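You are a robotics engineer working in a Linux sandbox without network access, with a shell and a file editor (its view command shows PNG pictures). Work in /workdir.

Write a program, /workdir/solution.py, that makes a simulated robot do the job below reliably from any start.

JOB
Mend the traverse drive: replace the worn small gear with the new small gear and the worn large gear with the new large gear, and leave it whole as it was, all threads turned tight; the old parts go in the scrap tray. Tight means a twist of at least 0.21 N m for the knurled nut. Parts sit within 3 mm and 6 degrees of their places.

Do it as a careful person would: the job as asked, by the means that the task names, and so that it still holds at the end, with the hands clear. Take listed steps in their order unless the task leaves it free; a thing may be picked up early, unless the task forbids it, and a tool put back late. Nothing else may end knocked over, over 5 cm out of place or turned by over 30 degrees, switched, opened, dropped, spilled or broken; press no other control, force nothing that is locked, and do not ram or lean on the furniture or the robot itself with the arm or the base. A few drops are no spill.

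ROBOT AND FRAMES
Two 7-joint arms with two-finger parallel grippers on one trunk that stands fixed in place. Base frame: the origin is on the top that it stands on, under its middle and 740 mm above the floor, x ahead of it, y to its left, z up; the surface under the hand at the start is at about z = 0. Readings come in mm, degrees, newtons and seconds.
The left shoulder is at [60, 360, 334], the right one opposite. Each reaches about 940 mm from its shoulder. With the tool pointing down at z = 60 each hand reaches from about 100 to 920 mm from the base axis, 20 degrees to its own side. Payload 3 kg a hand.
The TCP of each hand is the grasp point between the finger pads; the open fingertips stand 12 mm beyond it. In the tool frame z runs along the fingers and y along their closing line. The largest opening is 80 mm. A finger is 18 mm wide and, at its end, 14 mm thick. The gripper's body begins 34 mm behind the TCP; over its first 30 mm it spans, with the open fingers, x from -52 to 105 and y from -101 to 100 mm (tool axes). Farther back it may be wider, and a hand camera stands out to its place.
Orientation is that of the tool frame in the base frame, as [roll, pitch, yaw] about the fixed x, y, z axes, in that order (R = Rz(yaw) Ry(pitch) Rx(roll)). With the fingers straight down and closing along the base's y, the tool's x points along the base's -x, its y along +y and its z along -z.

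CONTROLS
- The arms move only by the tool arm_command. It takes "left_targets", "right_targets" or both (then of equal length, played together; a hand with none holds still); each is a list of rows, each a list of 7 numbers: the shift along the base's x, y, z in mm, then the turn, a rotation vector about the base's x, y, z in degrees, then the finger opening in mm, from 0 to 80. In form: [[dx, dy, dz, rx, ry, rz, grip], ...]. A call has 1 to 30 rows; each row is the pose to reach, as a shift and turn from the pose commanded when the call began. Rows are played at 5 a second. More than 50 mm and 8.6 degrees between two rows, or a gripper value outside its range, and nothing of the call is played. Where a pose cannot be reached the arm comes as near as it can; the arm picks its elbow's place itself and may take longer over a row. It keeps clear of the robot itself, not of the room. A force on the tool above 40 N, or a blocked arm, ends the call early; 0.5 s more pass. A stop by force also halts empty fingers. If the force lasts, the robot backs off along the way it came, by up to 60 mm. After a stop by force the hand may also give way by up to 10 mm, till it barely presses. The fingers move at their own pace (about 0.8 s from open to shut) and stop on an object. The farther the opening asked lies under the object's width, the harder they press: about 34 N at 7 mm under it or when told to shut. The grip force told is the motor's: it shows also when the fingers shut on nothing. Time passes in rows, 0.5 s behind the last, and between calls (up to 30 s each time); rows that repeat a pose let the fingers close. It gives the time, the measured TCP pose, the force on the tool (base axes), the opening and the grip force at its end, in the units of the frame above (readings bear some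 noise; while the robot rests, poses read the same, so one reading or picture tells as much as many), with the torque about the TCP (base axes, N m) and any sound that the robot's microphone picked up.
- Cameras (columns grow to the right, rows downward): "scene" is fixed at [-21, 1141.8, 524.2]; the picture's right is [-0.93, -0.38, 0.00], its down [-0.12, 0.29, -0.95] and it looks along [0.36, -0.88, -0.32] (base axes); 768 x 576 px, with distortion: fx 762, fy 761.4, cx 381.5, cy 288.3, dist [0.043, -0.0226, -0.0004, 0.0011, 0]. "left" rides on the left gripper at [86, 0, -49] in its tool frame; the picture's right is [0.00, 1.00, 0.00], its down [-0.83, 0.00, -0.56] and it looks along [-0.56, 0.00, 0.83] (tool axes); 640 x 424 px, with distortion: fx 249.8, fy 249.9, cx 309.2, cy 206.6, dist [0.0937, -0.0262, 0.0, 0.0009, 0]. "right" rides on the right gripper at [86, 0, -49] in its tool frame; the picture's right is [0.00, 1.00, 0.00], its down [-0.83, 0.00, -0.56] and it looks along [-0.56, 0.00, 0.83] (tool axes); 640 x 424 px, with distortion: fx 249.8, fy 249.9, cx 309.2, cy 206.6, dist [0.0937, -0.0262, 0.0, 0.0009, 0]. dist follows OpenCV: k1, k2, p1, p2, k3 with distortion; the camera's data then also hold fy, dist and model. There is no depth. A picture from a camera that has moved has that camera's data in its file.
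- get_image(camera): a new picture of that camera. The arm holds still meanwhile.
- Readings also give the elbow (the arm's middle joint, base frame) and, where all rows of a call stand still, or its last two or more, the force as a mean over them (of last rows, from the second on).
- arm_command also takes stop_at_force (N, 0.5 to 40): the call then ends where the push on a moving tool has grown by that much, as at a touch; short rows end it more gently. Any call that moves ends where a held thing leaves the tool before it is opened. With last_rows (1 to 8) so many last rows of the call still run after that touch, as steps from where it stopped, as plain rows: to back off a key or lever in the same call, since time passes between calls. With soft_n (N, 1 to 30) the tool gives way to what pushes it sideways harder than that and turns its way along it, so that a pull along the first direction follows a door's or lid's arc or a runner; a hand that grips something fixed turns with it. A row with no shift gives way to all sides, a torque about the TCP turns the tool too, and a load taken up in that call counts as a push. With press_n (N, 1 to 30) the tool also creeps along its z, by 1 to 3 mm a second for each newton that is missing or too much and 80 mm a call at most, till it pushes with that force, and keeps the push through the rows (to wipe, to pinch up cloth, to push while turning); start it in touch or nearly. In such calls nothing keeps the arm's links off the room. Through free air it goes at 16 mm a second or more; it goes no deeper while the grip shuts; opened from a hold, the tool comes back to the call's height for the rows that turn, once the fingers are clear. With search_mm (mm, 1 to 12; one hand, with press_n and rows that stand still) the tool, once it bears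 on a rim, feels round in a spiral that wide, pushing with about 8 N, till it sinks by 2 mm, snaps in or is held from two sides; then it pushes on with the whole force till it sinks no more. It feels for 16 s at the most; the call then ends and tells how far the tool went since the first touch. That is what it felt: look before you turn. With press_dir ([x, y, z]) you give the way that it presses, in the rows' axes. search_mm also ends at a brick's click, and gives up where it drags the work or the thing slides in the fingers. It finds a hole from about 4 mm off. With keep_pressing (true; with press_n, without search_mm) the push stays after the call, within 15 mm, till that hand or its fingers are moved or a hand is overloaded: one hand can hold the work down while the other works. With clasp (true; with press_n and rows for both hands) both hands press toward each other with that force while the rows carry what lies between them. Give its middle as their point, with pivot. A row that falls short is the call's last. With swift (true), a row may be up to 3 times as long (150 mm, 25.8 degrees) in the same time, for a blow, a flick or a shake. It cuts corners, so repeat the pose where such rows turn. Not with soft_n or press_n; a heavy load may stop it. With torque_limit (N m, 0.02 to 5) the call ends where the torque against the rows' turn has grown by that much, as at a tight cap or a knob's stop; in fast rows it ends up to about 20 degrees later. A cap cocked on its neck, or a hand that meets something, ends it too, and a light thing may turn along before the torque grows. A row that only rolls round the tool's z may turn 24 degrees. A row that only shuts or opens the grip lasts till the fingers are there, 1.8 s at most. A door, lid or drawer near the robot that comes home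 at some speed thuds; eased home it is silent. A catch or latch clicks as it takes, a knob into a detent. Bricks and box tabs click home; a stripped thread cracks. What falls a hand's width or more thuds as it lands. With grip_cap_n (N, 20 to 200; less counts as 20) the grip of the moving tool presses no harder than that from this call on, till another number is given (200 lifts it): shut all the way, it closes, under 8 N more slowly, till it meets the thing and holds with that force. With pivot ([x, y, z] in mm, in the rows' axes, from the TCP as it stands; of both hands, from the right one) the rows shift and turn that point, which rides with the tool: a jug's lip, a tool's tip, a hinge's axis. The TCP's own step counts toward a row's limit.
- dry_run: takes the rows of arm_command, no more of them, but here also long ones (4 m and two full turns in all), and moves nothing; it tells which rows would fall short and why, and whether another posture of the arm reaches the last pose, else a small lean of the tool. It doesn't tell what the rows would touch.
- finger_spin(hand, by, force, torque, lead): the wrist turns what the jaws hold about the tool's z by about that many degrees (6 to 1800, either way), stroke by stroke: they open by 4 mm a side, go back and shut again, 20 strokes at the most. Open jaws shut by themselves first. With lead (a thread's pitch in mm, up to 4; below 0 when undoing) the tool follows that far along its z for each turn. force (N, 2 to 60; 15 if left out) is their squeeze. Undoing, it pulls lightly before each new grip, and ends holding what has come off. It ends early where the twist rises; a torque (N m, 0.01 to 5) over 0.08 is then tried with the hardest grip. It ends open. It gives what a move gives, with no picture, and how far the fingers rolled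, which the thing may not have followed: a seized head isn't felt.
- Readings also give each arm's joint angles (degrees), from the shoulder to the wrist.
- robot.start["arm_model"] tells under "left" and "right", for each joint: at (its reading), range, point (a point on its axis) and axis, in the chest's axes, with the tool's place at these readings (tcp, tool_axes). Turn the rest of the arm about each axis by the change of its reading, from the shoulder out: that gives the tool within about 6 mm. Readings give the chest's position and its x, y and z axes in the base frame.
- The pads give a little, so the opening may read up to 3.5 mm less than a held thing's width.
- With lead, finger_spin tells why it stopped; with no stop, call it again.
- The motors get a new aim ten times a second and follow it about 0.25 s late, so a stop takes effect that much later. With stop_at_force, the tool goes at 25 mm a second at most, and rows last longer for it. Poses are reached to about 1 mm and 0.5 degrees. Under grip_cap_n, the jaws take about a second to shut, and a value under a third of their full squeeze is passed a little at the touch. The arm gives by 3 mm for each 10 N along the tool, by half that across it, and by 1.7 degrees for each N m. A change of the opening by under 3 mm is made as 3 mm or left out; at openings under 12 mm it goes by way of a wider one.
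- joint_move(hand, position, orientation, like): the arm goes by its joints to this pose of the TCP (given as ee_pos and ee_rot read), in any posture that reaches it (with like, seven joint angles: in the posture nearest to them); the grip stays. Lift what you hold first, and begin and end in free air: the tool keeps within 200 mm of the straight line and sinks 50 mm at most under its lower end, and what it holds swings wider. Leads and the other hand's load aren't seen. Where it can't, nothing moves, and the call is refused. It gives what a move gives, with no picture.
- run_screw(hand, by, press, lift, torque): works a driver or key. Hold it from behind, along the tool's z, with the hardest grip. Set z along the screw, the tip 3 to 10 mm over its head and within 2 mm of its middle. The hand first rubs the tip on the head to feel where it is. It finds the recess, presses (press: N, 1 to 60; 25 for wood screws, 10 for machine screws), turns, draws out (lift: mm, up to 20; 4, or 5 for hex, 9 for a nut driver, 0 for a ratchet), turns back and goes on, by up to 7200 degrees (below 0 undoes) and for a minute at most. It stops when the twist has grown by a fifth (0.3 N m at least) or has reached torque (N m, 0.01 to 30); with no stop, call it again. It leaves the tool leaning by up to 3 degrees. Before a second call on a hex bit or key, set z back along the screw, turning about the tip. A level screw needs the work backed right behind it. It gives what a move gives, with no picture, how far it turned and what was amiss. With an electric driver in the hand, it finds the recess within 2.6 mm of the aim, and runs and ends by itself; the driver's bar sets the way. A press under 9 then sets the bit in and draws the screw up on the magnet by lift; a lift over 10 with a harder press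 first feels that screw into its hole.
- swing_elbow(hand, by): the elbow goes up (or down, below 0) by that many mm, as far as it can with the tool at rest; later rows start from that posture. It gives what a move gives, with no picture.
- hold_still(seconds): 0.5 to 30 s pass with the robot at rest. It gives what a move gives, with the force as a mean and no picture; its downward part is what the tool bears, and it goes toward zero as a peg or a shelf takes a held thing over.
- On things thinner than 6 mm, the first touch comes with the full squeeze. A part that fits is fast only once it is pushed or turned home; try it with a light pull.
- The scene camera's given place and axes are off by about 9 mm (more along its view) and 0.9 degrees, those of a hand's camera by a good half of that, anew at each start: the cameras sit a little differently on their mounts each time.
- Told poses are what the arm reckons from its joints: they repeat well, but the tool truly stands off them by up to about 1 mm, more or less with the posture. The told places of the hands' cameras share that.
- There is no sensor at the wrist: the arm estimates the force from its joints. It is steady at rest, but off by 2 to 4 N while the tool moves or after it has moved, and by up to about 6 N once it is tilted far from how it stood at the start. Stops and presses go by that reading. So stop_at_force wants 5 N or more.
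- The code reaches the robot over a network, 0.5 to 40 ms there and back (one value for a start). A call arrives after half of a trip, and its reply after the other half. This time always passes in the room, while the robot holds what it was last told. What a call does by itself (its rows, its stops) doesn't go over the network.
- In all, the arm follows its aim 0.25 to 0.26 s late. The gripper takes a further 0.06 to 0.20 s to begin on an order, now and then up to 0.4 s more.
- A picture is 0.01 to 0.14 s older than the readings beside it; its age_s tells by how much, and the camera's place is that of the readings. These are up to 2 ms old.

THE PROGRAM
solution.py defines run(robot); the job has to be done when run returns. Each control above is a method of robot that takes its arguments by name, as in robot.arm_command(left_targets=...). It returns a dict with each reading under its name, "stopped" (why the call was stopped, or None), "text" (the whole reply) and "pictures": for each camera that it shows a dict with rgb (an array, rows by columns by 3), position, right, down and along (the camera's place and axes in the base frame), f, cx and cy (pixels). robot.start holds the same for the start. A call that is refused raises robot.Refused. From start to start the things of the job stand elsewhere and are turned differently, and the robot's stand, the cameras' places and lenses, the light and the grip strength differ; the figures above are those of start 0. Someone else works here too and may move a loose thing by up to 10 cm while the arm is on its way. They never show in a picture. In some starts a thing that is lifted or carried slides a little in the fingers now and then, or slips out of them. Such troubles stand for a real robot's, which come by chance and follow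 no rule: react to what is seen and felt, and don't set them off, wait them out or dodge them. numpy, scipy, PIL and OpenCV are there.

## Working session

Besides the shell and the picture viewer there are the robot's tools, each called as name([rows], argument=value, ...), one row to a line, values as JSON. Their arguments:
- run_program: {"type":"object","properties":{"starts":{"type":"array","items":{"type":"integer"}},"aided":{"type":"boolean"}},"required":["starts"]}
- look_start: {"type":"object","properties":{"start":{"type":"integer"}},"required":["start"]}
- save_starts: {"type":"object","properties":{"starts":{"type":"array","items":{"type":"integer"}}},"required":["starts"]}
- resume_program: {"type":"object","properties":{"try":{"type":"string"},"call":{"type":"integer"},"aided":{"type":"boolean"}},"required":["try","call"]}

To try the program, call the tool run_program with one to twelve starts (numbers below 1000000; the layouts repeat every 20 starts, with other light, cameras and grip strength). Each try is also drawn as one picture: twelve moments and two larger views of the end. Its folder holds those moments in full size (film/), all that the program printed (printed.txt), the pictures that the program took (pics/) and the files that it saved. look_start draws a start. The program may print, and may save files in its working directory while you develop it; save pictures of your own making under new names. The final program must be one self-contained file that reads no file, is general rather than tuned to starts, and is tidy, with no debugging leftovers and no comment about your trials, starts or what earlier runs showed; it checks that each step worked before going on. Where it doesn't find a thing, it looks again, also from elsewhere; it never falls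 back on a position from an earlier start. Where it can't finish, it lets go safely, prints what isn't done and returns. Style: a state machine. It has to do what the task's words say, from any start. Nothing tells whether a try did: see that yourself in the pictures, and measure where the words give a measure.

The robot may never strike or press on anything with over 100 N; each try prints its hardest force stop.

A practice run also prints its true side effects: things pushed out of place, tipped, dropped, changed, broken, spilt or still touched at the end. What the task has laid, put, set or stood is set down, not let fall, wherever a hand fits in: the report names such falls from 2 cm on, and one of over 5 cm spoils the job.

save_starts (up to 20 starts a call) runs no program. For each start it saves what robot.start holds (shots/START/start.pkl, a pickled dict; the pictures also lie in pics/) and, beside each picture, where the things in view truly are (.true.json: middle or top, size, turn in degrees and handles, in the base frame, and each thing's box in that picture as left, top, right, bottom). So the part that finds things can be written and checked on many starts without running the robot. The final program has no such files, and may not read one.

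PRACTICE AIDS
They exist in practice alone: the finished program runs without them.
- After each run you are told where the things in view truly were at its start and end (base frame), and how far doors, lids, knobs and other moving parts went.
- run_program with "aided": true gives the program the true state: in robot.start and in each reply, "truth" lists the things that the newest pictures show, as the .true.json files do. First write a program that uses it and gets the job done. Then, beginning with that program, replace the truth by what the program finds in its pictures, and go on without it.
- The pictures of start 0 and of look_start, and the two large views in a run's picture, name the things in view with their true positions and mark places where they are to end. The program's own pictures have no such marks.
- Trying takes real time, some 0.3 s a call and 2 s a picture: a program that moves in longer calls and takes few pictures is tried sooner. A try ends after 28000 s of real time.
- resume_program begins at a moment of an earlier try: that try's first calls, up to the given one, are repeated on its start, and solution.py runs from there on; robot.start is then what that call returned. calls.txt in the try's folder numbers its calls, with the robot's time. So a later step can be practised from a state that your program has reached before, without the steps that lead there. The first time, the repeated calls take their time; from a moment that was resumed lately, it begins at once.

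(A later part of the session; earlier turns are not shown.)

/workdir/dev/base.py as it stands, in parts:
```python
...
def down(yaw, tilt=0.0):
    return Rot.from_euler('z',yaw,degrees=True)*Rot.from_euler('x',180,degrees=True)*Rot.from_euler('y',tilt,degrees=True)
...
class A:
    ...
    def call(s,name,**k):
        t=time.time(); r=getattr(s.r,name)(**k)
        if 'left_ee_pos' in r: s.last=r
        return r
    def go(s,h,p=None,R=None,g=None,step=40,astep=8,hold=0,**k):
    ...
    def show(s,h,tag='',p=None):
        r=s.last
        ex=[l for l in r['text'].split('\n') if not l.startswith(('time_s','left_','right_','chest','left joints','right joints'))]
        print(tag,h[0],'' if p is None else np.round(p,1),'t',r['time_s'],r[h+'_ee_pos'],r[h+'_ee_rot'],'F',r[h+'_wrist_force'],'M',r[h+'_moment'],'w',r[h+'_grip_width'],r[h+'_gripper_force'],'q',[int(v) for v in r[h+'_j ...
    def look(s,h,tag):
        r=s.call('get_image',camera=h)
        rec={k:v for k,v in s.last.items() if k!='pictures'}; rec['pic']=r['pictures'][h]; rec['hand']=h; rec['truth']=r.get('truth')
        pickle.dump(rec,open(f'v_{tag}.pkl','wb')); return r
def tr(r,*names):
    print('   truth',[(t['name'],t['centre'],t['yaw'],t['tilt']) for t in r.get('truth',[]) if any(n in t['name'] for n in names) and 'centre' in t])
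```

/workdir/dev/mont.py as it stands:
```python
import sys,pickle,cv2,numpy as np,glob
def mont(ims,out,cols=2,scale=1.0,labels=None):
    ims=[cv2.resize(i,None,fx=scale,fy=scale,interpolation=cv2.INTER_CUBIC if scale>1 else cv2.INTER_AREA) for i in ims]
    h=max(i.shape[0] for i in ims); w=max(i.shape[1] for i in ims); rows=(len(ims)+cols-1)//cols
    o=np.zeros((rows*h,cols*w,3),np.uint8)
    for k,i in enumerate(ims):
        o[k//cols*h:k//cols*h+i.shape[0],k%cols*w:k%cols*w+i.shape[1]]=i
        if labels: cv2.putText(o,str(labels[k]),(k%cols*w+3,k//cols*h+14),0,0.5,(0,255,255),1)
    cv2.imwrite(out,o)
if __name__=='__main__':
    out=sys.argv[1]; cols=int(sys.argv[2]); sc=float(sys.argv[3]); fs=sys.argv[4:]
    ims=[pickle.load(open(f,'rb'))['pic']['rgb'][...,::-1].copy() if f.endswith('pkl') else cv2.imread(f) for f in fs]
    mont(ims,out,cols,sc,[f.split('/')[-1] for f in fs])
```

View /workdir/pics/m.png

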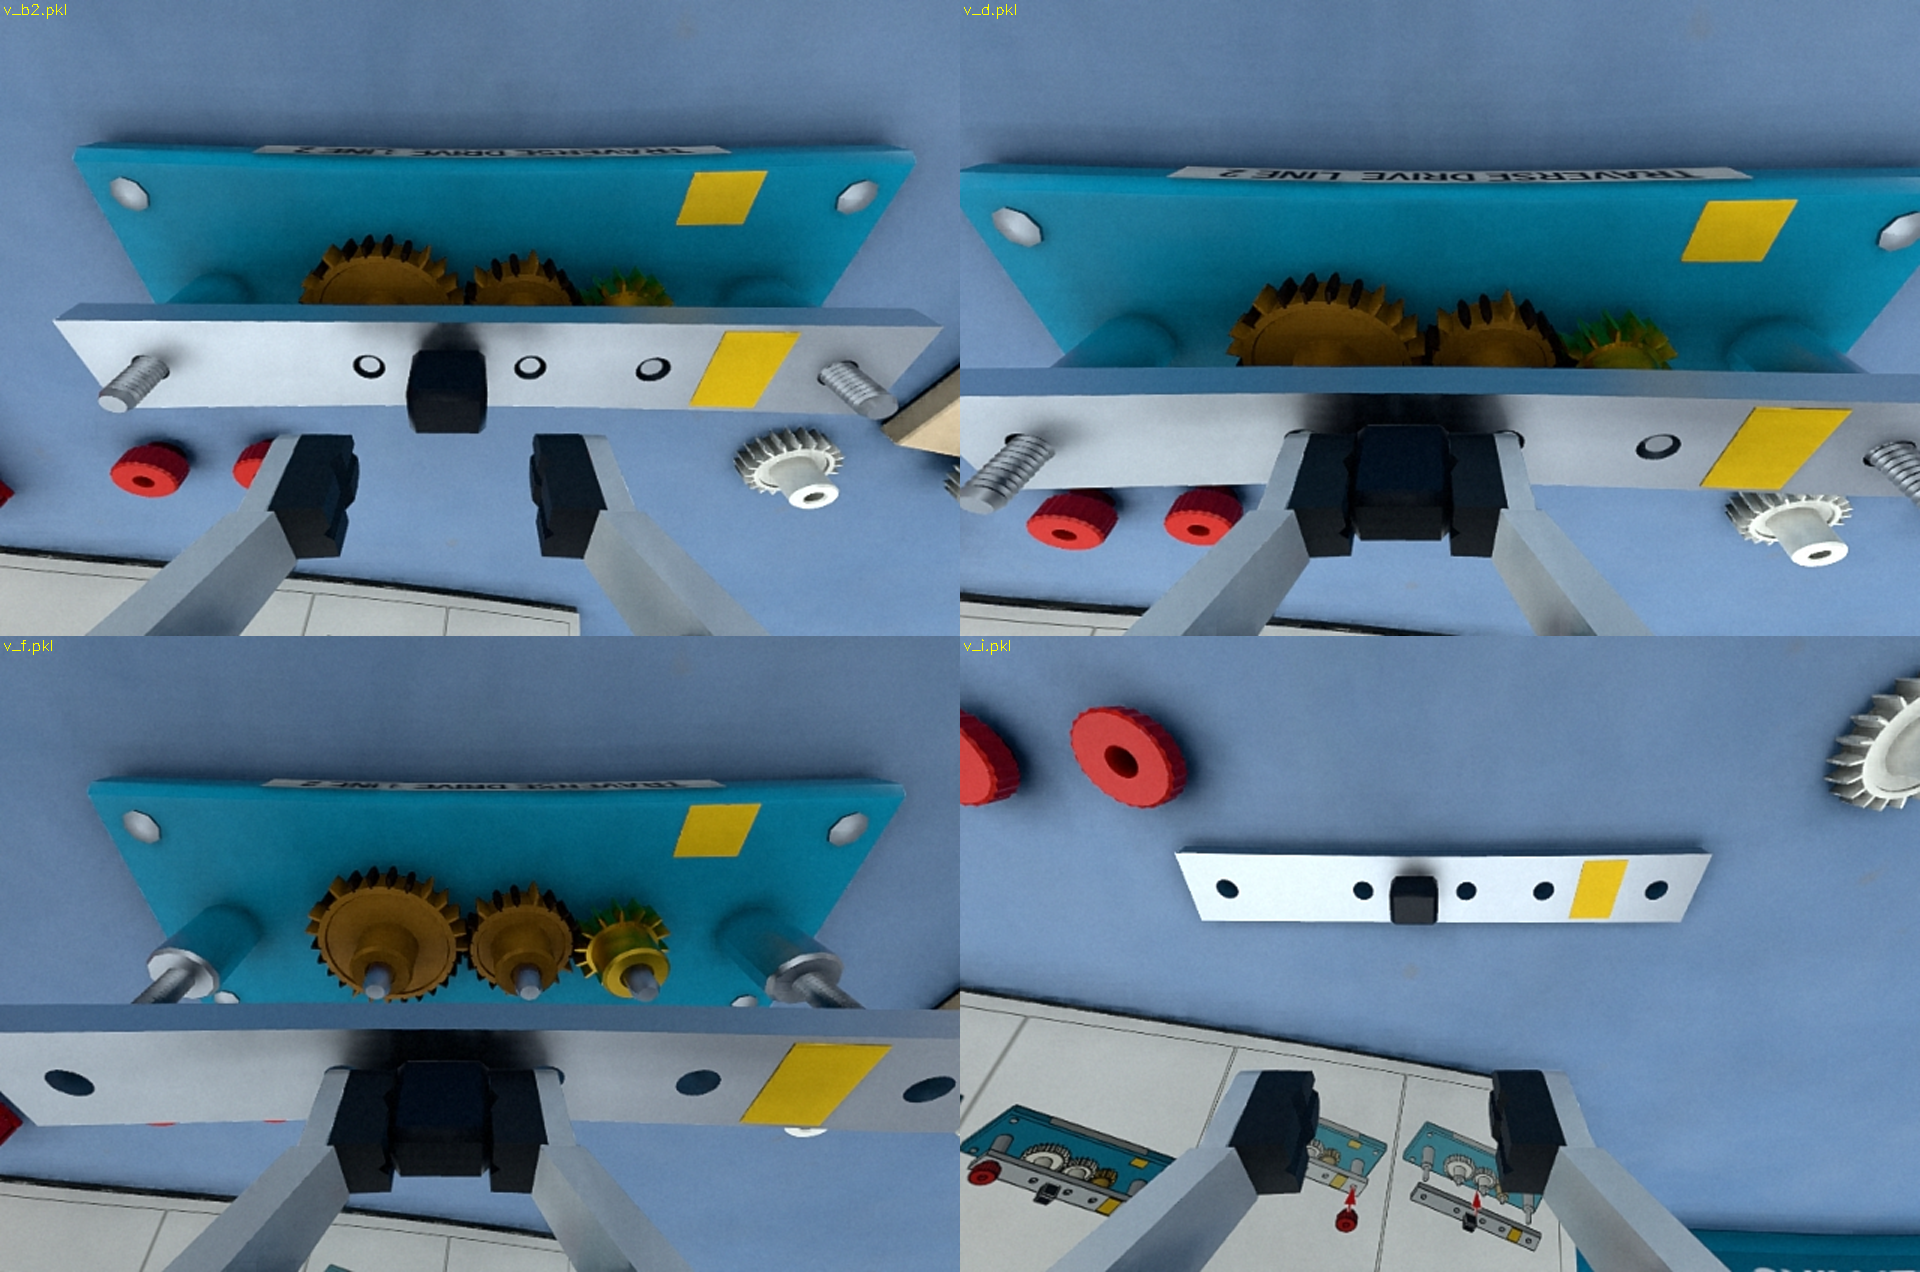

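View /workdir/pics/m2.png

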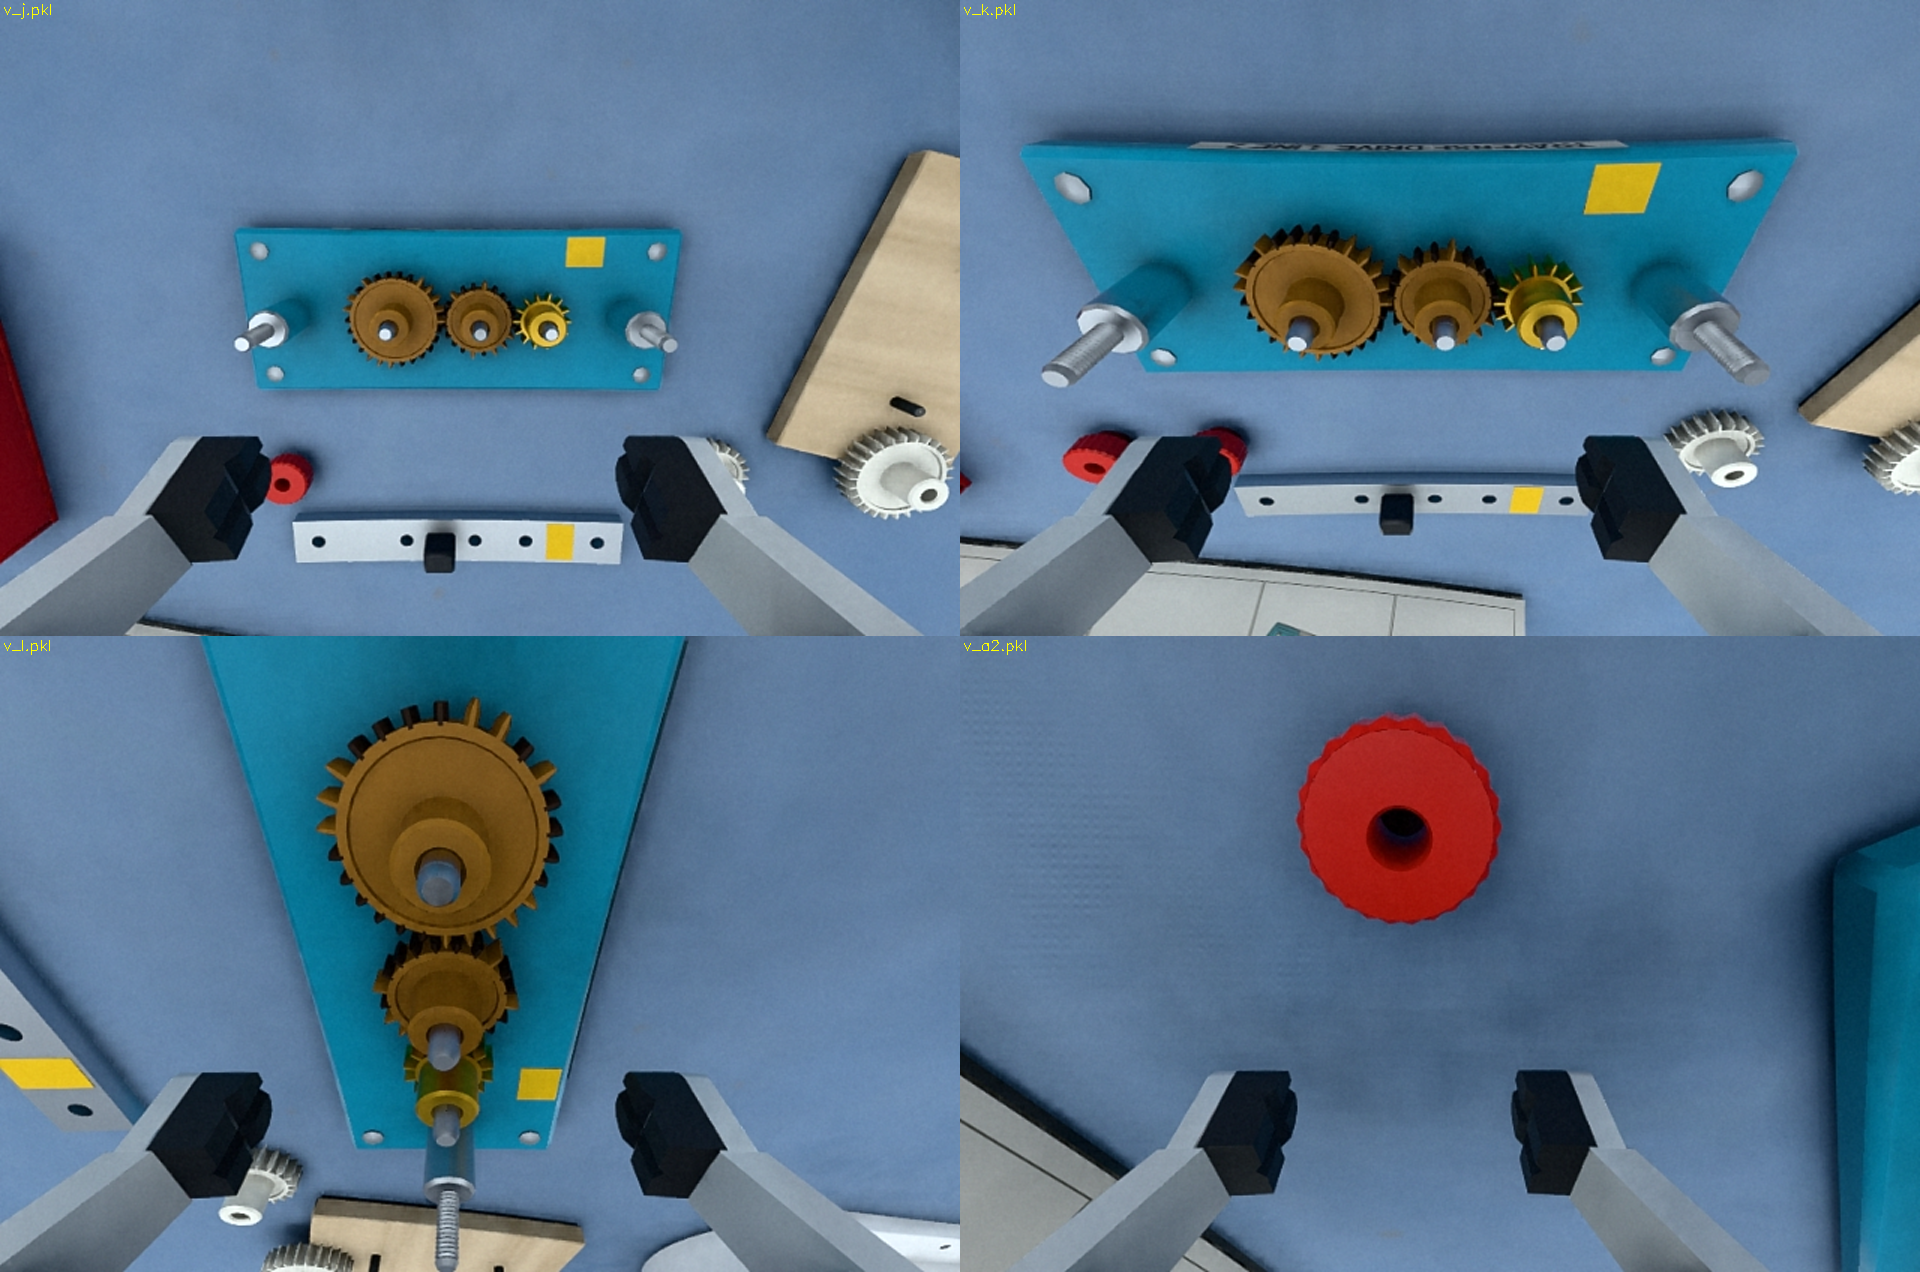

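```bash
cd /workdir/dev && tail -3 ../runs/009_start0/calls.txt; cat > e6.py <<'E'
def run(robot):
    a=A(robot)
    h='right'
    a.g={'left':80,'right':80}
    for y,tx in((35,290),(82,355)):
        a.go(h,[270,y,75],down(270),g=36)
        a.go(h,[270,y,42],step=12,hold=1)
        a.go(h,g=0); a.look(h,'a%d'%y)
        a.go(h,[270,y,52],step=3)
        a.go(h,[270,y,95],step=8); tr(a.look(h,'b%d'%y),'worn')
        a.go(h,[tx,-270,95],down(200))
        a.go(h,[tx,-270,40])
        a.go(h,[tx,-270,20],step=4,stop_at_force=6)
        a.go(h,g=36,hold=1)
        a.go(h,[tx,-270,120]); tr(a.look(h,'c%d'%y),'worn')
    a.go(h,[270,70,100],down(180)); a.look(h,'d')
    a.go(h,[350,-350,250],down(180))
    h='left'
    for (x,y,z),sy in(((376,230,0),82),((364,324,12),35)):
        a.go(h,[x,y,120],down(160),g=40)
        a.go(h,[x,y,z+55]); a.look(h,'e%d'%sy)
        a.go(h,[x,y,z+24],step=12,hold=1); a.look(h,'f%d'%sy)
        a.go(h,g=0)
        a.go(h,[x,y,100],step=15); tr(a.look(h,'g%d'%sy),'gear')
        a.go(h,[270,sy,100],down(90))
        a.go(h,[270,sy,80],step=10,hold=2); tr(a.look(h,'h%d'%sy),'gear')
        a.go(h,[270,sy,38],step=4,stop_at_force=8); tr(a.look(h,'i%d'%sy),'gear','pinion')
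        a.go(h,g=36,hold=1)
        a.go(h,[270,sy,100]); tr(a.look(h,'j%d'%sy),'gear','pinion')
E
cat base.py e6.py > ../solution.py
```

```text
96 346.8 s get_image
97 349.8 s arm_command
98 349.8 s get_image
```

resume_program(try="009_start0", call=97, aided=true)

```text
start 0: the program ran to its end; ended at 418 s after 61 calls; force stops 0; side effects: none; picture: runs/010_start0/film.png
truly, at the start (base frame, mm): brass pinion middle [270.0, 116.0, 30.0], turned -90.0 degrees; small gear middle [376.0, 230.0, 12.0], turned 133.0 degrees; large gear middle [364.0, 324.0, 24.0], turned 175.0 degrees; shaft bridge middle [270.0, 70.0, 57.0], turned -90.0 degrees; knurled nut middle [270.0, 164.0, 59.0], turned -90.0 degrees; knurled nut middle [270.0, -24.0, 59.0], turned -90.0 degrees; worn small gear middle [270.0, 82.0, 30.0], turned -90.0 degrees; worn large gear middle [270.0, 35.0, 30.0], turned -90.0 degrees; leaflet middle [619.0, -70.0, 133.0], turned -105.0 degrees; spares board middle [280.0, 330.0, 12.0], turned -103.0 degrees
truly, at the end (base frame, mm): brass pinion middle [270.0, 116.0, 30.0], turned -89.0 degrees; small gear middle [270.0, 82.0, 30.0], turned 70.0 degrees; large gear middle [270.0, 35.0, 30.0], turned 107.0 degrees; shaft bridge middle [430.0, 69.0, 13.0], turned -90.0 degrees; knurled nut middle [381.0, -99.0, 8.0], turned -84.0 degrees; knurled nut middle [380.0, -40.0, 8.0], turned -167.0 degrees; worn small gear middle [354.0, -269.0, 16.0], turned -160.0 degrees; worn large gear middle [290.0, -270.0, 16.0], turned -156.0 degrees; scrap tray top [320.0, -270.0, 4.0], turned -90.0 degrees; scrap tray middle [320.0, -270.0, 18.0], turned -90.0 degrees; spares board middle [280.0, 330.0, 12.0], turned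 -103.0 degrees; leaflet middle [619.0, -70.0, 133.0], turned -105.0 degrees
 67.0] [-180.0, -0.1, 159.7] F [-1.2, -0.3, 1.4] M [-0.06, 0.02, -0.03] w 40.3 0.0 q [-28, 2, 31, 171, -12, 6, -4]
go l [364. 324.  36.] t 406.1 [363.4, 323.2, 35.8] [-180.0, -0.1, 159.7] F [-0.6, -1.1, 2.1] M [-0.06, -0.1, -0.08] w 40.3 0.1 q [-12, 12, 6, 166, -47, 2, 21]
go l [363.4 323.2  35.8] t 407.3 [364.0, 323.4, 35.7] [-179.9, -0.1, 159.7] F [-0.4, -0.9, 2.4] M [-0.1, -0.11, -0.12] w 18.5 33.9 q [-12, 12, 6, 166, -47, 2, 21]
go l [364. 324. 100.] t 408.9 [363.4, 324.3, 100.6] [179.9, -0.2, 159.6] F [-1.6, -1.0, 0.5] M [-0.03, -0.15, -0.23] w 18.5 33.5 q [-30, -9, 44, 171, 23, 16, -29]
   truth [('small gear', [270.0, 82.0, 30.0], 73.0, 0), ('large gear', [363.0, 324.0, 89.0], 176.0, 0), ('worn small gear', [354.0, -269.0, 16.0], -160.0, 0), ('worn large gear', [290.0, -270.0, 16.0], -156.0, 0)]
go l [270.  35. 100.] t 411.2 [269.8, 34.1, 99.2] [-179.8, -0.1, 90.1] F [-3.2, -0.5, 1.3] M [-0.21, -0.26, -0.08] w 18.5 33.8 q [-8, 7, 61, 157, -20, 20, -18]
go l [270.  35.  80.] t 412.6 [270.8, 35.5, 80.0] [-180.0, 0.2, 90.3] F [-0.5, -1.4, 1.1] M [-0.06, 0.05, 0.08] w 18.5 34.0 q [0, 12, 49, 156, -32, 17, -9]
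   truth [('small gear', [270.0, 82.0, 30.0], 73.0, 0), ('large gear', [270.0, 35.0, 68.0], 106.0, 0), ('worn small gear', [354.0, -269.0, 16.0], -160.0, 0), ('worn large gear', [290.0, -270.0, 16.0], -156.0, 0)]
go l [270.  35.  38.] t 415.6 [270.7, 35.4, 41.6] [-180.0, 0.2, 90.3] F [-1.1, -1.3, 2.4] M [0.04, -0.13, 0.12] w 18.5 34.1 q [12, 20, 33, 152, -49, 14, 3] stopped in row 11 (left hand): the force on the tool changed by as much as was asked; the commanded pose now lies on the row's line, as far along as the tool got
   truth [('brass pinion', [270.0, 116.0, 30.0], -89.0, 0), ('small gear', [270.0, 82.0, 30.0], 71.0, 0), ('large gear', [270.0, 35.0, 30.0], 107.0, 0), ('worn small gear', [354.0, -269.0, 16.0], -160.0, 0), ('worn large gear', [290.0, -270.0, 16.0], -156.0, 0)]
go l [270.7  35.4  41.6] t 416.8 [269.8, 34.9, 41.5] [-180.0, 0.2, 90.3] F [-1.6, -2.0, 2.3] M [0.12, -0.09, 0.12] w 36.3 0.0 q [12, 20, 33, 152, -49, 14, 3]
go l [270.  35. 100.] t 417.7 [269.6, 35.0, 100.0] [-179.9, 0.3, 90.3] F [-0.2, -0.9, 1.8] M [0.0, 0.16, 0.09] w 36.3 0.0 q [-8, 7, 61, 158, -18, 19, -19]
   truth [('brass pinion', [270.0, 116.0, 30.0], -89.0, 0), ('small gear', [270.0, 82.0, 30.0], 70.0, 0), ('large gear', [270.0, 35.0, 30.0], 107.0, 0), ('worn small gear', [354.0, -269.0, 16.0], -160.0, 0), ('worn large gear', [290.0, -270.0, 16.0], -156.0, 0)]
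```

```bash
cd /workdir; d=$(ls -d runs/* | tail -1); cat $d/printed.txt | cut -c1-330 | tail -42; python3 dev/mont.py pics/m.png 3 1.0 $d/v_{a35,b35,c82,d,e82,f82,g82,h82,i82,j82,h35,j35}.pkl
```

```text
go r [270.  82.  75.] t 366.3 [269.8, 81.6, 75.0] [179.9, 0.1, -89.8] F [-0.1, -0.6, -0.7] M [-0.01, 0.07, -0.09] w 36.0 0.0 q [-47, -44, 116, 133, 64, 43, -68]
go r [270.  82.  42.] t 367.7 [270.4, 82.1, 42.3] [179.9, 0.2, -89.9] F [-0.7, -0.3, -1.0] M [-0.02, -0.03, 0.09] w 36.0 0.0 q [-52, -46, 123, 132, 67, 40, -70]
go r [270.4  82.1  42.3] t 369.2 [270.3, 82.1, 42.3] [179.9, 0.2, -89.9] F [-0.2, -0.3, -1.2] M [0.01, 0.02, 0.08] w 19.1 33.9 q [-52, -46, 123, 132, 67, 40, -70]
go r [270.  82.  52.] t 370.6 [270.2, 82.1, 52.3] [179.9, 0.2, -89.9] F [-0.1, 0.7, -0.8] M [-0.31, -0.09, -0.04] w 19.1 34.2 q [-51, -45, 121, 132, 66, 41, -69]
go r [270.  82.  95.] t 372.3 [269.6, 82.0, 95.0] [179.9, 0.1, -89.9] F [0.0, -0.7, -0.7] M [-0.27, 0.04, -0.19] w 19.1 34.1 q [-45, -40, 114, 134, 59, 43, -65]
   truth [('worn small gear', [270.0, 82.0, 83.0], -90.0, 0), ('worn large gear', [290.0, -270.0, 16.0], -156.0, 0)]
go r [ 355. -270.   95.] t 374.9 [354.9, -270.7, 94.5] [-179.8, 0.0, -159.9] F [-1.2, 0.6, -0.9] M [-0.35, -0.17, 0.15] w 19.1 33.8 q [-54, -35, 91, 165, 72, 37, -51]
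go r [ 355. -270.   40.] t 375.8 [355.6, -269.5, 40.3] [-179.8, 0.0, -159.9] F [-0.2, 0.3, -0.6] M [-0.16, 0.09, 0.18] w 19.1 34.0 q [-74, -37, 114, 160, 87, 33, -61]
go r [ 355. -270.   20.] t 377.5 [354.4, -269.5, 28.4] [-179.8, 0.0, -159.8] F [-0.7, 0.0, 0.2] M [0.04, 0.09, 0.17] w 19.1 34.0 q [-77, -39, 117, 159, 90, 33, -63] stopped in row 6 (right hand): the force on the tool changed by as much as was asked; the commanded pose now lies on the row's line, as far along as the tool got
go r [ 354.4 -269.5   28.4] t 378.8 [354.4, -269.5, 28.4] [-179.8, 0.0, -159.8] F [-0.6, -0.2, -0.8] M [0.03, 0.05, 0.17] w 36.0 0.0 q [-77, -39, 118, 159, 90, 33, -63]
go r [ 355. -270.  120.] t 380.0 [355.1, -269.7, 119.8] [-179.9, 0.0, -159.9] F [-1.1, -0.2, -1.9] M [-0.14, -0.04, -0.08] w 36.0 0.1 q [-46, -37, 81, 166, 65, 41, -46]
   truth [('worn small gear', [354.0, -269.0, 16.0], -160.0, 0), ('worn large gear', [290.0, -270.0, 16.0], -156.0, 0)]
go r [270.  70. 100.] t 382.5 [269.8, 70.2, 99.7] [-179.8, 0.0, 179.9] F [-0.1, 0.3, -0.5] M [-0.18, -0.19, 0.14] w 36.0 0.1 q [-41, -44, 109, 136, 63, 47, 21]
go r [ 350. -350.  250.] t 385.4 [349.9, -350.0, 250.1] [179.8, 0.0, 180.0] F [0.1, 0.2, -0.7] M [-0.19, 0.21, 0.01] w 36.0 0.0 q [-32, -51, 38, 167, 33, 61, -24]
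go l [376. 230. 120.] t 387.6 [375.6, 229.7, 119.9] [179.9, -0.1, 160.1] F [-0.8, -1.0, 0.6] M [-0.1, -0.05, -0.03] w 39.9 0.0 q [8, -7, 15, 166, 5, 20, 0]
go l [376. 230.  55.] t 388.5 [376.5, 229.9, 55.0] [179.9, 0.0, 160.1] F [-1.5, 0.6, 1.9] M [-0.18, -0.06, 0.03] w 39.9 0.1 q [9, 8, 9, 164, -13, 6, 12]
go l [376. 230.  24.] t 389.9 [375.8, 229.9, 24.1] [179.9, 0.0, 160.1] F [0.5, -1.8, 1.1] M [-0.09, 0.18, -0.1] w 39.9 0.1 q [16, 16, 0, 162, -19, 0, 16]
go l [375.8 229.9  24.1] t 391.1 [375.9, 229.9, 24.3] [179.9, 0.1, 160.1] F [0.6, -1.7, 1.3] M [-0.09, 0.18, -0.1] w 18.2 34.2 q [16, 16, 0, 162, -19, 0, 16]
go l [376. 230. 100.] t 392.8 [375.4, 230.4, 99.7] [180.0, 0.0, 160.1] F [0.1, -1.7, 0.8] M [-0.02, 0.19, -0.1] w 18.2 33.6 q [4, -2, 18, 166, 3, 15, 0]
   truth [('small gear', [375.0, 230.0, 88.0], 134.0, 0), ('large gear', [364.0, 324.0, 24.0], 175.0, 0), ('worn small gear', [354.0, -269.0, 16.0], -160.0, 0), ('worn large gear', [290.0, -270.0, 16.0], -156.0, 0)]
go l [270.  82. 100.] t 395.2 [269.9, 82.2, 99.8] [-180.0, -0.1, 90.0] F [-0.2, -1.5, 2.2] M [0.11, 0.02, -0.03] w 18.2 33.9 q [24, -1, 29, 165, 3, 16, -39]
go l [270.  82.  80.] t 396.5 [270.4, 81.9, 79.9] [179.9, -0.1, 90.1] F [0.4, 0.0, 0.2] M [-0.12, 0.02, 0.02] w 18.2 34.2 q [23, 3, 27, 164, -8, 12, -31]
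   truth [('small gear', [270.0, 81.0, 68.0], 64.0, 0), ('large gear', [364.0, 324.0, 24.0], 175.0, 0), ('worn small gear', [354.0, -269.0, 16.0], -160.0, 0), ('worn large gear', [290.0, -270.0, 16.0], -156.0, 0)]
go l [270.  82.  38.] t 399.0 [270.7, 82.1, 51.1] [179.9, -0.1, 90.1] F [-1.8, 1.5, 0.5] M [-0.25, -0.12, 0.01] w 18.2 34.1 q [30, 11, 16, 162, -25, 7, -18] stopped in row 9 (left hand): the force on the tool changed by as much as was asked; the commanded pose now lies on the row's line, as far along as the tool got
   truth [('brass pinion', [270.0, 116.0, 30.0], -89.0, 0), ('small gear', [270.0, 82.0, 39.0], 65.0, 1), ('large gear', [364.0, 324.0, 24.0], 175.0, 0), ('worn small gear', [354.0, -269.0, 16.0], -160.0, 0), ('worn large gear', [290.0, -270.0, 16.0], -156.0, 0)]
go l [270.7  82.1  51.1] t 400.3 [270.2, 81.7, 51.3] [179.9, -0.1, 90.1] F [-1.7, 1.2, 1.4] M [-0.2, -0.1, 0.04] w 36.0 0.1 q [30, 10, 16, 162, -25, 7, -18]
go l [270.  82. 100.] t 401.3 [270.3, 82.6, 100.3] [180.0, 0.1, 90.1] F [-1.9, 0.2, 2.0] M [-0.15, -0.13, -0.22] w 36.0 0.0 q [20, -2, 33, 165, 4, 16, -40]
   truth [('brass pinion', [270.0, 116.0, 30.0], -89.0, 0), ('small gear', [270.0, 82.0, 30.0], 73.0, 0), ('large gear', [364.0, 324.0, 24.0], 175.0, 0), ('worn small gear', [354.0, -269.0, 16.0], -160.0, 0), ('worn large gear', [290.0, -270.0, 16.0], -156.0, 0)]
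go l [364. 324. 120.] t 403.6 [364.0, 323.7, 120.5] [-179.6, -0.1, 159.9] F [-0.4, -1.8, 1.0] M [0.01, -0.07, -0.1] w 40.3 0.0 q [-18, -14, 31, 172, 21, 21, -27]
go l [364. 324.  67.] t 404.8 [364.2, 324.5, 67.0] [-180.0, -0.1, 159.7] F [-1.2, -0.3, 1.4] M [-0.06, 0.02, -0.03] w 40.3 0.0 q [-28, 2, 31, 171, -12, 6, -4]
go l [364. 324.  36.] t 406.1 [363.4, 323.2, 35.8] [-180.0, -0.1, 159.7] F [-0.6, -1.1, 2.1] M [-0.06, -0.1, -0.08] w 40.3 0.1 q [-12, 12, 6, 166, -47, 2, 21]
go l [363.4 323.2  35.8] t 407.3 [364.0, 323.4, 35.7] [-179.9, -0.1, 159.7] F [-0.4, -0.9, 2.4] M [-0.1, -0.11, -0.12] w 18.5 33.9 q [-12, 12, 6, 166, -47, 2, 21]
go l [364. 324. 100.] t 408.9 [363.4, 324.3, 100.6] [179.9, -0.2, 159.6] F [-1.6, -1.0, 0.5] M [-0.03, -0.15, -0.23] w 18.5 33.5 q [-30, -9, 44, 171, 23, 16, -29]
   truth [('small gear', [270.0, 82.0, 30.0], 73.0, 0), ('large gear', [363.0, 324.0, 89.0], 176.0, 0), ('worn small gear', [354.0, -269.0, 16.0], -160.0, 0), ('worn large gear', [290.0, -270.0, 16.0], -156.0, 0)]
go l [270.  35. 100.] t 411.2 [269.8, 34.1, 99.2] [-179.8, -0.1, 90.1] F [-3.2, -0.5, 1.3] M [-0.21, -0.26, -0.08] w 18.5 33.8 q [-8, 7, 61, 157, -20, 20, -18]
go l [270.  35.  80.] t 412.6 [270.8, 35.5, 80.0] [-180.0, 0.2, 90.3] F [-0.5, -1.4, 1.1] M [-0.06, 0.05, 0.08] w 18.5 34.0 q [0, 12, 49, 156, -32, 17, -9]
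   truth [('small gear', [270.0, 82.0, 30.0], 73.0, 0), ('large gear', [270.0, 35.0, 68.0], 106.0, 0), ('worn small gear', [354.0, -269.0, 16.0], -160.0, 0), ('worn large gear', [290.0, -270.0, 16.0], -156.0, 0)]
go l [270.  35.  38.] t 415.6 [270.7, 35.4, 41.6] [-180.0, 0.2, 90.3] F [-1.1, -1.3, 2.4] M [0.04, -0.13, 0.12] w 18.5 34.1 q [12, 20, 33, 152, -49, 14, 3] stopped in row 11 (left hand): the force on the tool changed by as much as was asked; the commanded pose now lies on the row's line, as far along as the tool got
   truth [('brass pinion', [270.0, 116.0, 30.0], -89.0, 0), ('small gear', [270.0, 82.0, 30.0], 71.0, 0), ('large gear', [270.0, 35.0, 30.0], 107.0, 0), ('worn small gear', [354.0, -269.0, 16.0], -160.0, 0), ('worn large gear', [290.0, -270.0, 16.0], -156.0, 0)]
go l [270.7  35.4  41.6] t 416.8 [269.8, 34.9, 41.5] [-180.0, 0.2, 90.3] F [-1.6, -2.0, 2.3] M [0.12, -0.09, 0.12] w 36.3 0.0 q [12, 20, 33, 152, -49, 14, 3]
go l [270.  35. 100.] t 417.7 [269.6, 35.0, 100.0] [-179.9, 0.3, 90.3] F [-0.2, -0.9, 1.8] M [0.0, 0.16, 0.09] w 36.3 0.0 q [-8, 7, 61, 158, -18, 19, -19]
   truth [('brass pinion', [270.0, 116.0, 30.0], -89.0, 0), ('small gear', [270.0, 82.0, 30.0], 70.0, 0), ('large gear', [270.0, 35.0, 30.0], 107.0, 0), ('worn small gear', [354.0, -269.0, 16.0], -160.0, 0), ('worn large gear', [290.0, -270.0, 16.0], -156.0, 0)]
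```

View /workdir/pics/m.png

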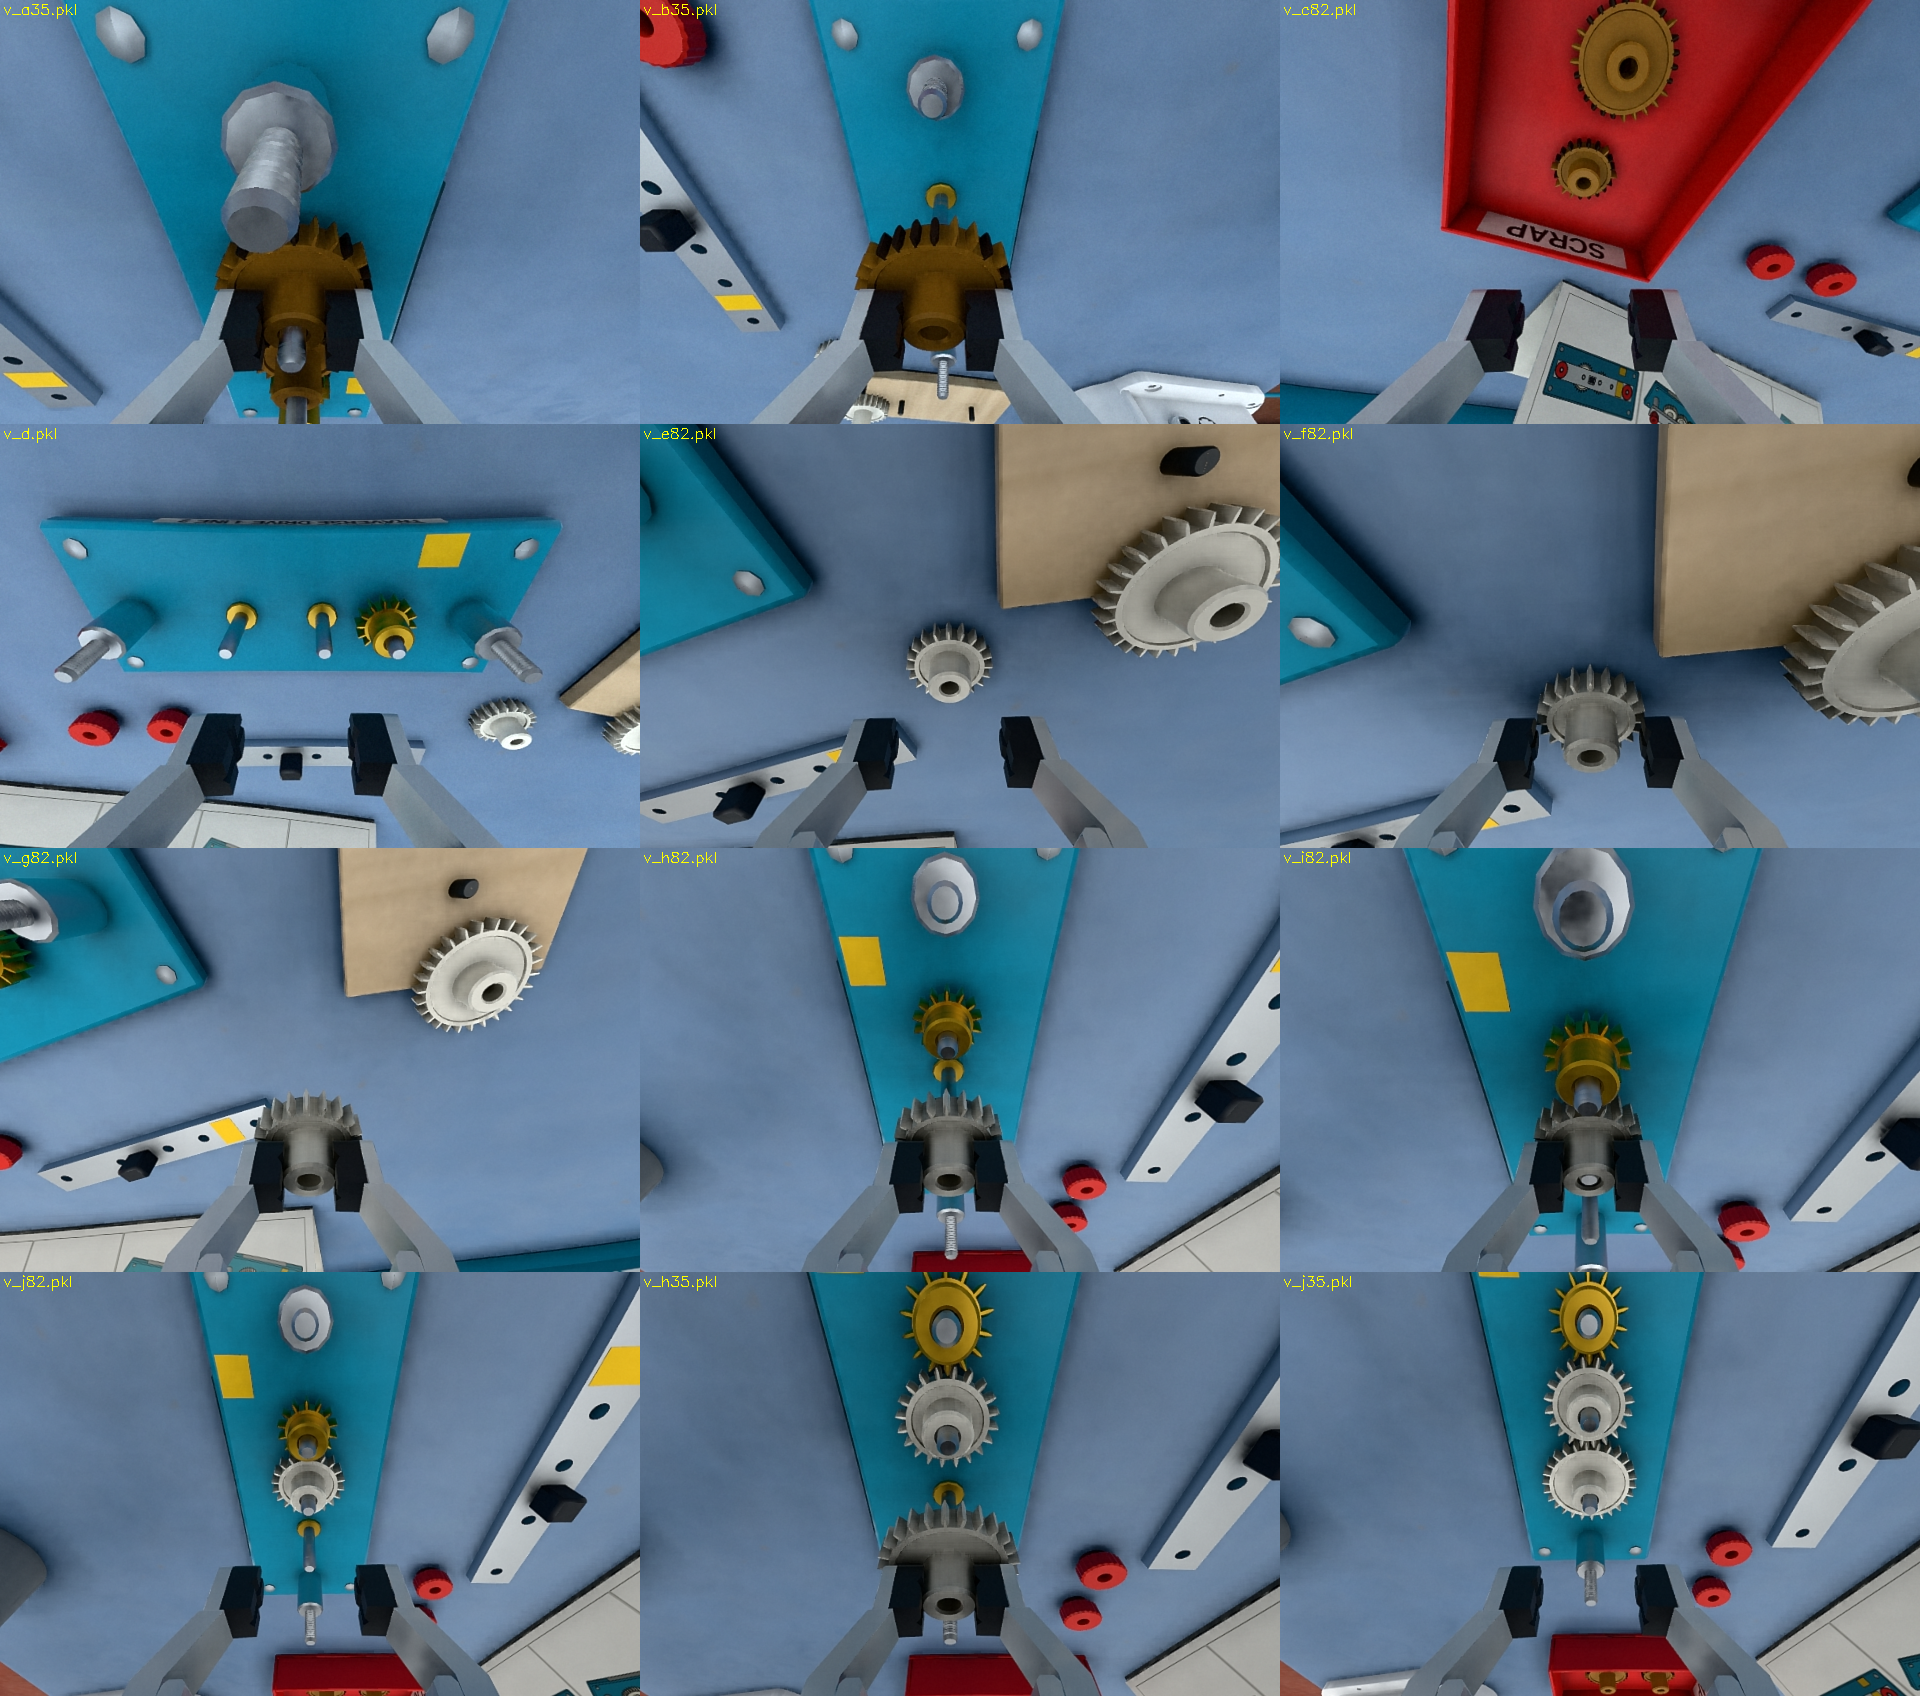

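```bash
cd /workdir/dev && tail -1 ../runs/010_start0/calls.txt; cat > e7.py <<'E'
def run(robot):
    a=A(robot)
    a.g={'left':80,'right':40}
    a.go('left',[400,450,300],down(180))
    h='right'
    a.go(h,[430,58,120],down(180))
    a.go(h,[430,58,50]); a.go(h,[430,58,22],step=12,hold=1)
    a.go(h,g=0)
    a.go(h,[430,58,100]); 
    a.go(h,[271,59,100]); a.go(h,[271,59,92],hold=2); tr(a.look(h,'a'),'bridge')
    a.go(h,[271,59,62],step=3,stop_at_force=8); tr(a.look(h,'b'),'bridge')
    a.go(h,g=40,hold=1)
    a.go(h,[270,58,120]); tr(a.look(h,'c'),'bridge')
    a.go(h,[380,-40,100],down(240),g=45); a.go(h,[380,-40,40]); a.go(h,[380,-40,15],step=12,hold=1)
    a.go(h,g=0)
    a.go(h,[380,-40,100]); a.go(h,[271,165,100],down(300)); a.go(h,[271,165,88],hold=2); tr(a.look(h,'d'),'nut')
    a.go(h,[271,165,66],step=3,stop_at_force=6); tr(a.look(h,'e'),'nut')
    r=a.call('arm_command',right_targets=[[0,0,0,0,0,0,20]]*5,press_n=5); a.show(h,'press')
    r=a.call('arm_command',right_targets=[[0,0,0,0,0,-12*k,20] for k in range(1,11)],press_n=5,torque_limit=0.15); a.show(h,'turn'); tr(a.look(h,'f'),'nut')
    for i in range(3):
        r=a.call('finger_spin',hand=h,by=1080,force=20,torque=0.3,lead=1.25); a.show(h,'spin'); tr(a.look(h,'g%d'%i),'nut')
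        if r['stopped']: break
E
cat base.py e7.py > ../solution.py
```

```text
158 417.7 s get_image
```

resume_program(try="010_start0", call=157, aided=true)

```text
start 0: the program ran to its end; ended at 643 s after 33 calls; force stops 0; side effects: none; picture: runs/011_start0/film.png
truly, at the start (base frame, mm): brass pinion middle [270.0, 116.0, 30.0], turned -90.0 degrees; small gear middle [376.0, 230.0, 12.0], turned 133.0 degrees; large gear middle [364.0, 324.0, 24.0], turned 175.0 degrees; shaft bridge middle [270.0, 70.0, 57.0], turned -90.0 degrees; knurled nut middle [270.0, 164.0, 59.0], turned -90.0 degrees; knurled nut middle [270.0, -24.0, 59.0], turned -90.0 degrees; worn small gear middle [270.0, 82.0, 30.0], turned -90.0 degrees; worn large gear middle [270.0, 35.0, 30.0], turned -90.0 degrees; leaflet middle [619.0, -70.0, 133.0], turned -105.0 degrees; spares board middle [280.0, 330.0, 12.0], turned -103.0 degrees
truly, at the end (base frame, mm): brass pinion middle [270.0, 116.0, 30.0], turned -89.0 degrees; small gear middle [270.0, 82.0, 30.0], turned 70.0 degrees; large gear middle [270.0, 35.0, 30.0], turned 107.0 degrees; shaft bridge middle [271.0, 71.0, 57.0], turned -90.0 degrees; knurled nut middle [270.0, 164.0, 60.0], turned -165.0 degrees; worn small gear middle [354.0, -269.0, 16.0], turned -160.0 degrees; spares board middle [280.0, 330.0, 12.0], turned -103.0 degrees; leaflet middle [619.0, -70.0, 133.0], turned -105.0 degrees; scrap tray middle [320.0, -270.0, 18.0], turned -90.0 degrees
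8, -34, 142, 138, 59, 23, -56]
go r [380. -40. 100.] t 442.1 [380.2, -39.7, 100.6] [180.0, 0.0, -120.3] F [0.5, -0.7, -1.9] M [0.02, 0.15, -0.25] w 29.0 34.2 q [-72, -21, 123, 144, 39, 29, -42]
go r [271. 165. 100.] t 444.3 [271.0, 164.2, 99.8] [-179.6, 0.1, -59.6] F [0.6, -0.3, -0.7] M [0.01, 0.04, -0.13] w 29.0 34.0 q [-74, -30, 143, 122, 30, 35, -73]
go r [271. 165.  88.] t 445.4 [271.3, 165.0, 87.6] [-179.7, 0.1, -59.7] F [-0.2, 0.1, -1.0] M [-0.23, 0.04, 0.02] w 29.0 33.7 q [-75, -31, 144, 122, 32, 35, -74]
   truth [('knurled nut', [381.0, -99.0, 8.0], -84.0, 0), ('knurled nut', [272.0, 164.0, 81.0], -106.0, 0)]
go r [271. 165.  66.] t 447.1 [270.8, 165.2, 79.1] [-179.7, 0.1, -59.7] F [-0.7, 0.2, 0.3] M [-0.19, 0.01, 0.03] w 29.0 34.3 q [-75, -32, 145, 122, 33, 34, -74] stopped in row 5 (right hand): the force on the tool changed by as much as was asked; the commanded pose now lies on the row's line, as far along as the tool got
   truth [('knurled nut', [381.0, -99.0, 8.0], -84.0, 0), ('knurled nut', [272.0, 164.0, 72.0], -106.0, 0)]
press r  t 449.0 [270.4, 165.4, 78.7] [-179.7, 0.1, -59.7] F [-2.1, -1.0, 4.3] M [-0.22, 0.05, 0.04] w 29.0 34.1 q [-75, -33, 145, 122, 33, 34, -74]
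turn r  t 451.0 [270.8, 164.9, 74.1] [-179.6, 0.0, -130.3] F [-0.8, -0.1, 0.4] M [-0.32, 0.08, 0.07] w 29.0 34.0 q [-63, -40, 132, 120, 47, 40, -12] stopped in row 7 (right hand): the torque grew by the amount asked; the commanded pose is now the measured one
   truth [('knurled nut', [381.0, -99.0, 8.0], -84.0, 0), ('knurled nut', [270.0, 164.0, 67.0], -177.0, 0)]
spin r  t 517.9 [269.6, 164.0, 72.4] [179.1, -0.4, 33.8] F [-1.0, -0.5, -0.6] M [-0.01, 0.21, -0.21] w 44.9 0.2 q [-95, -28, 164, 123, 12, 29, -153] fingers rolled: 736.0 strokes: 5
   truth [('knurled nut', [381.0, -99.0, 8.0], -84.0, 0), ('knurled nut', [270.0, 164.0, 64.0], 170.0, 0)]
spin r  t 580.3 [269.7, 164.4, 70.0] [-179.9, 0.6, 172.9] F [0.1, 0.7, -0.8] M [-0.14, -0.08, -0.06] w 45.2 0.0 q [-55, -48, 123, 119, 58, 46, 38] fingers rolled: 940.0 strokes: 6
   truth [('knurled nut', [381.0, -99.0, 8.0], -84.0, 0), ('knurled nut', [270.0, 164.0, 61.0], -43.0, 0)]
spin r  t 643.4 [269.6, 164.3, 67.8] [-179.5, -0.8, -64.9] F [-0.5, -1.0, -0.7] M [0.0, -0.09, 0.06] w 43.6 0.0 q [-71, -36, 141, 121, 37, 35, -71] fingers rolled: 472.0 strokes: 6 stopped: the twist at the wrist rose to the torque asked for
   truth [('knurled nut', [381.0, -99.0, 8.0], -84.0, 0), ('knurled nut', [270.0, 164.0, 60.0], -165.0, 0)]
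```

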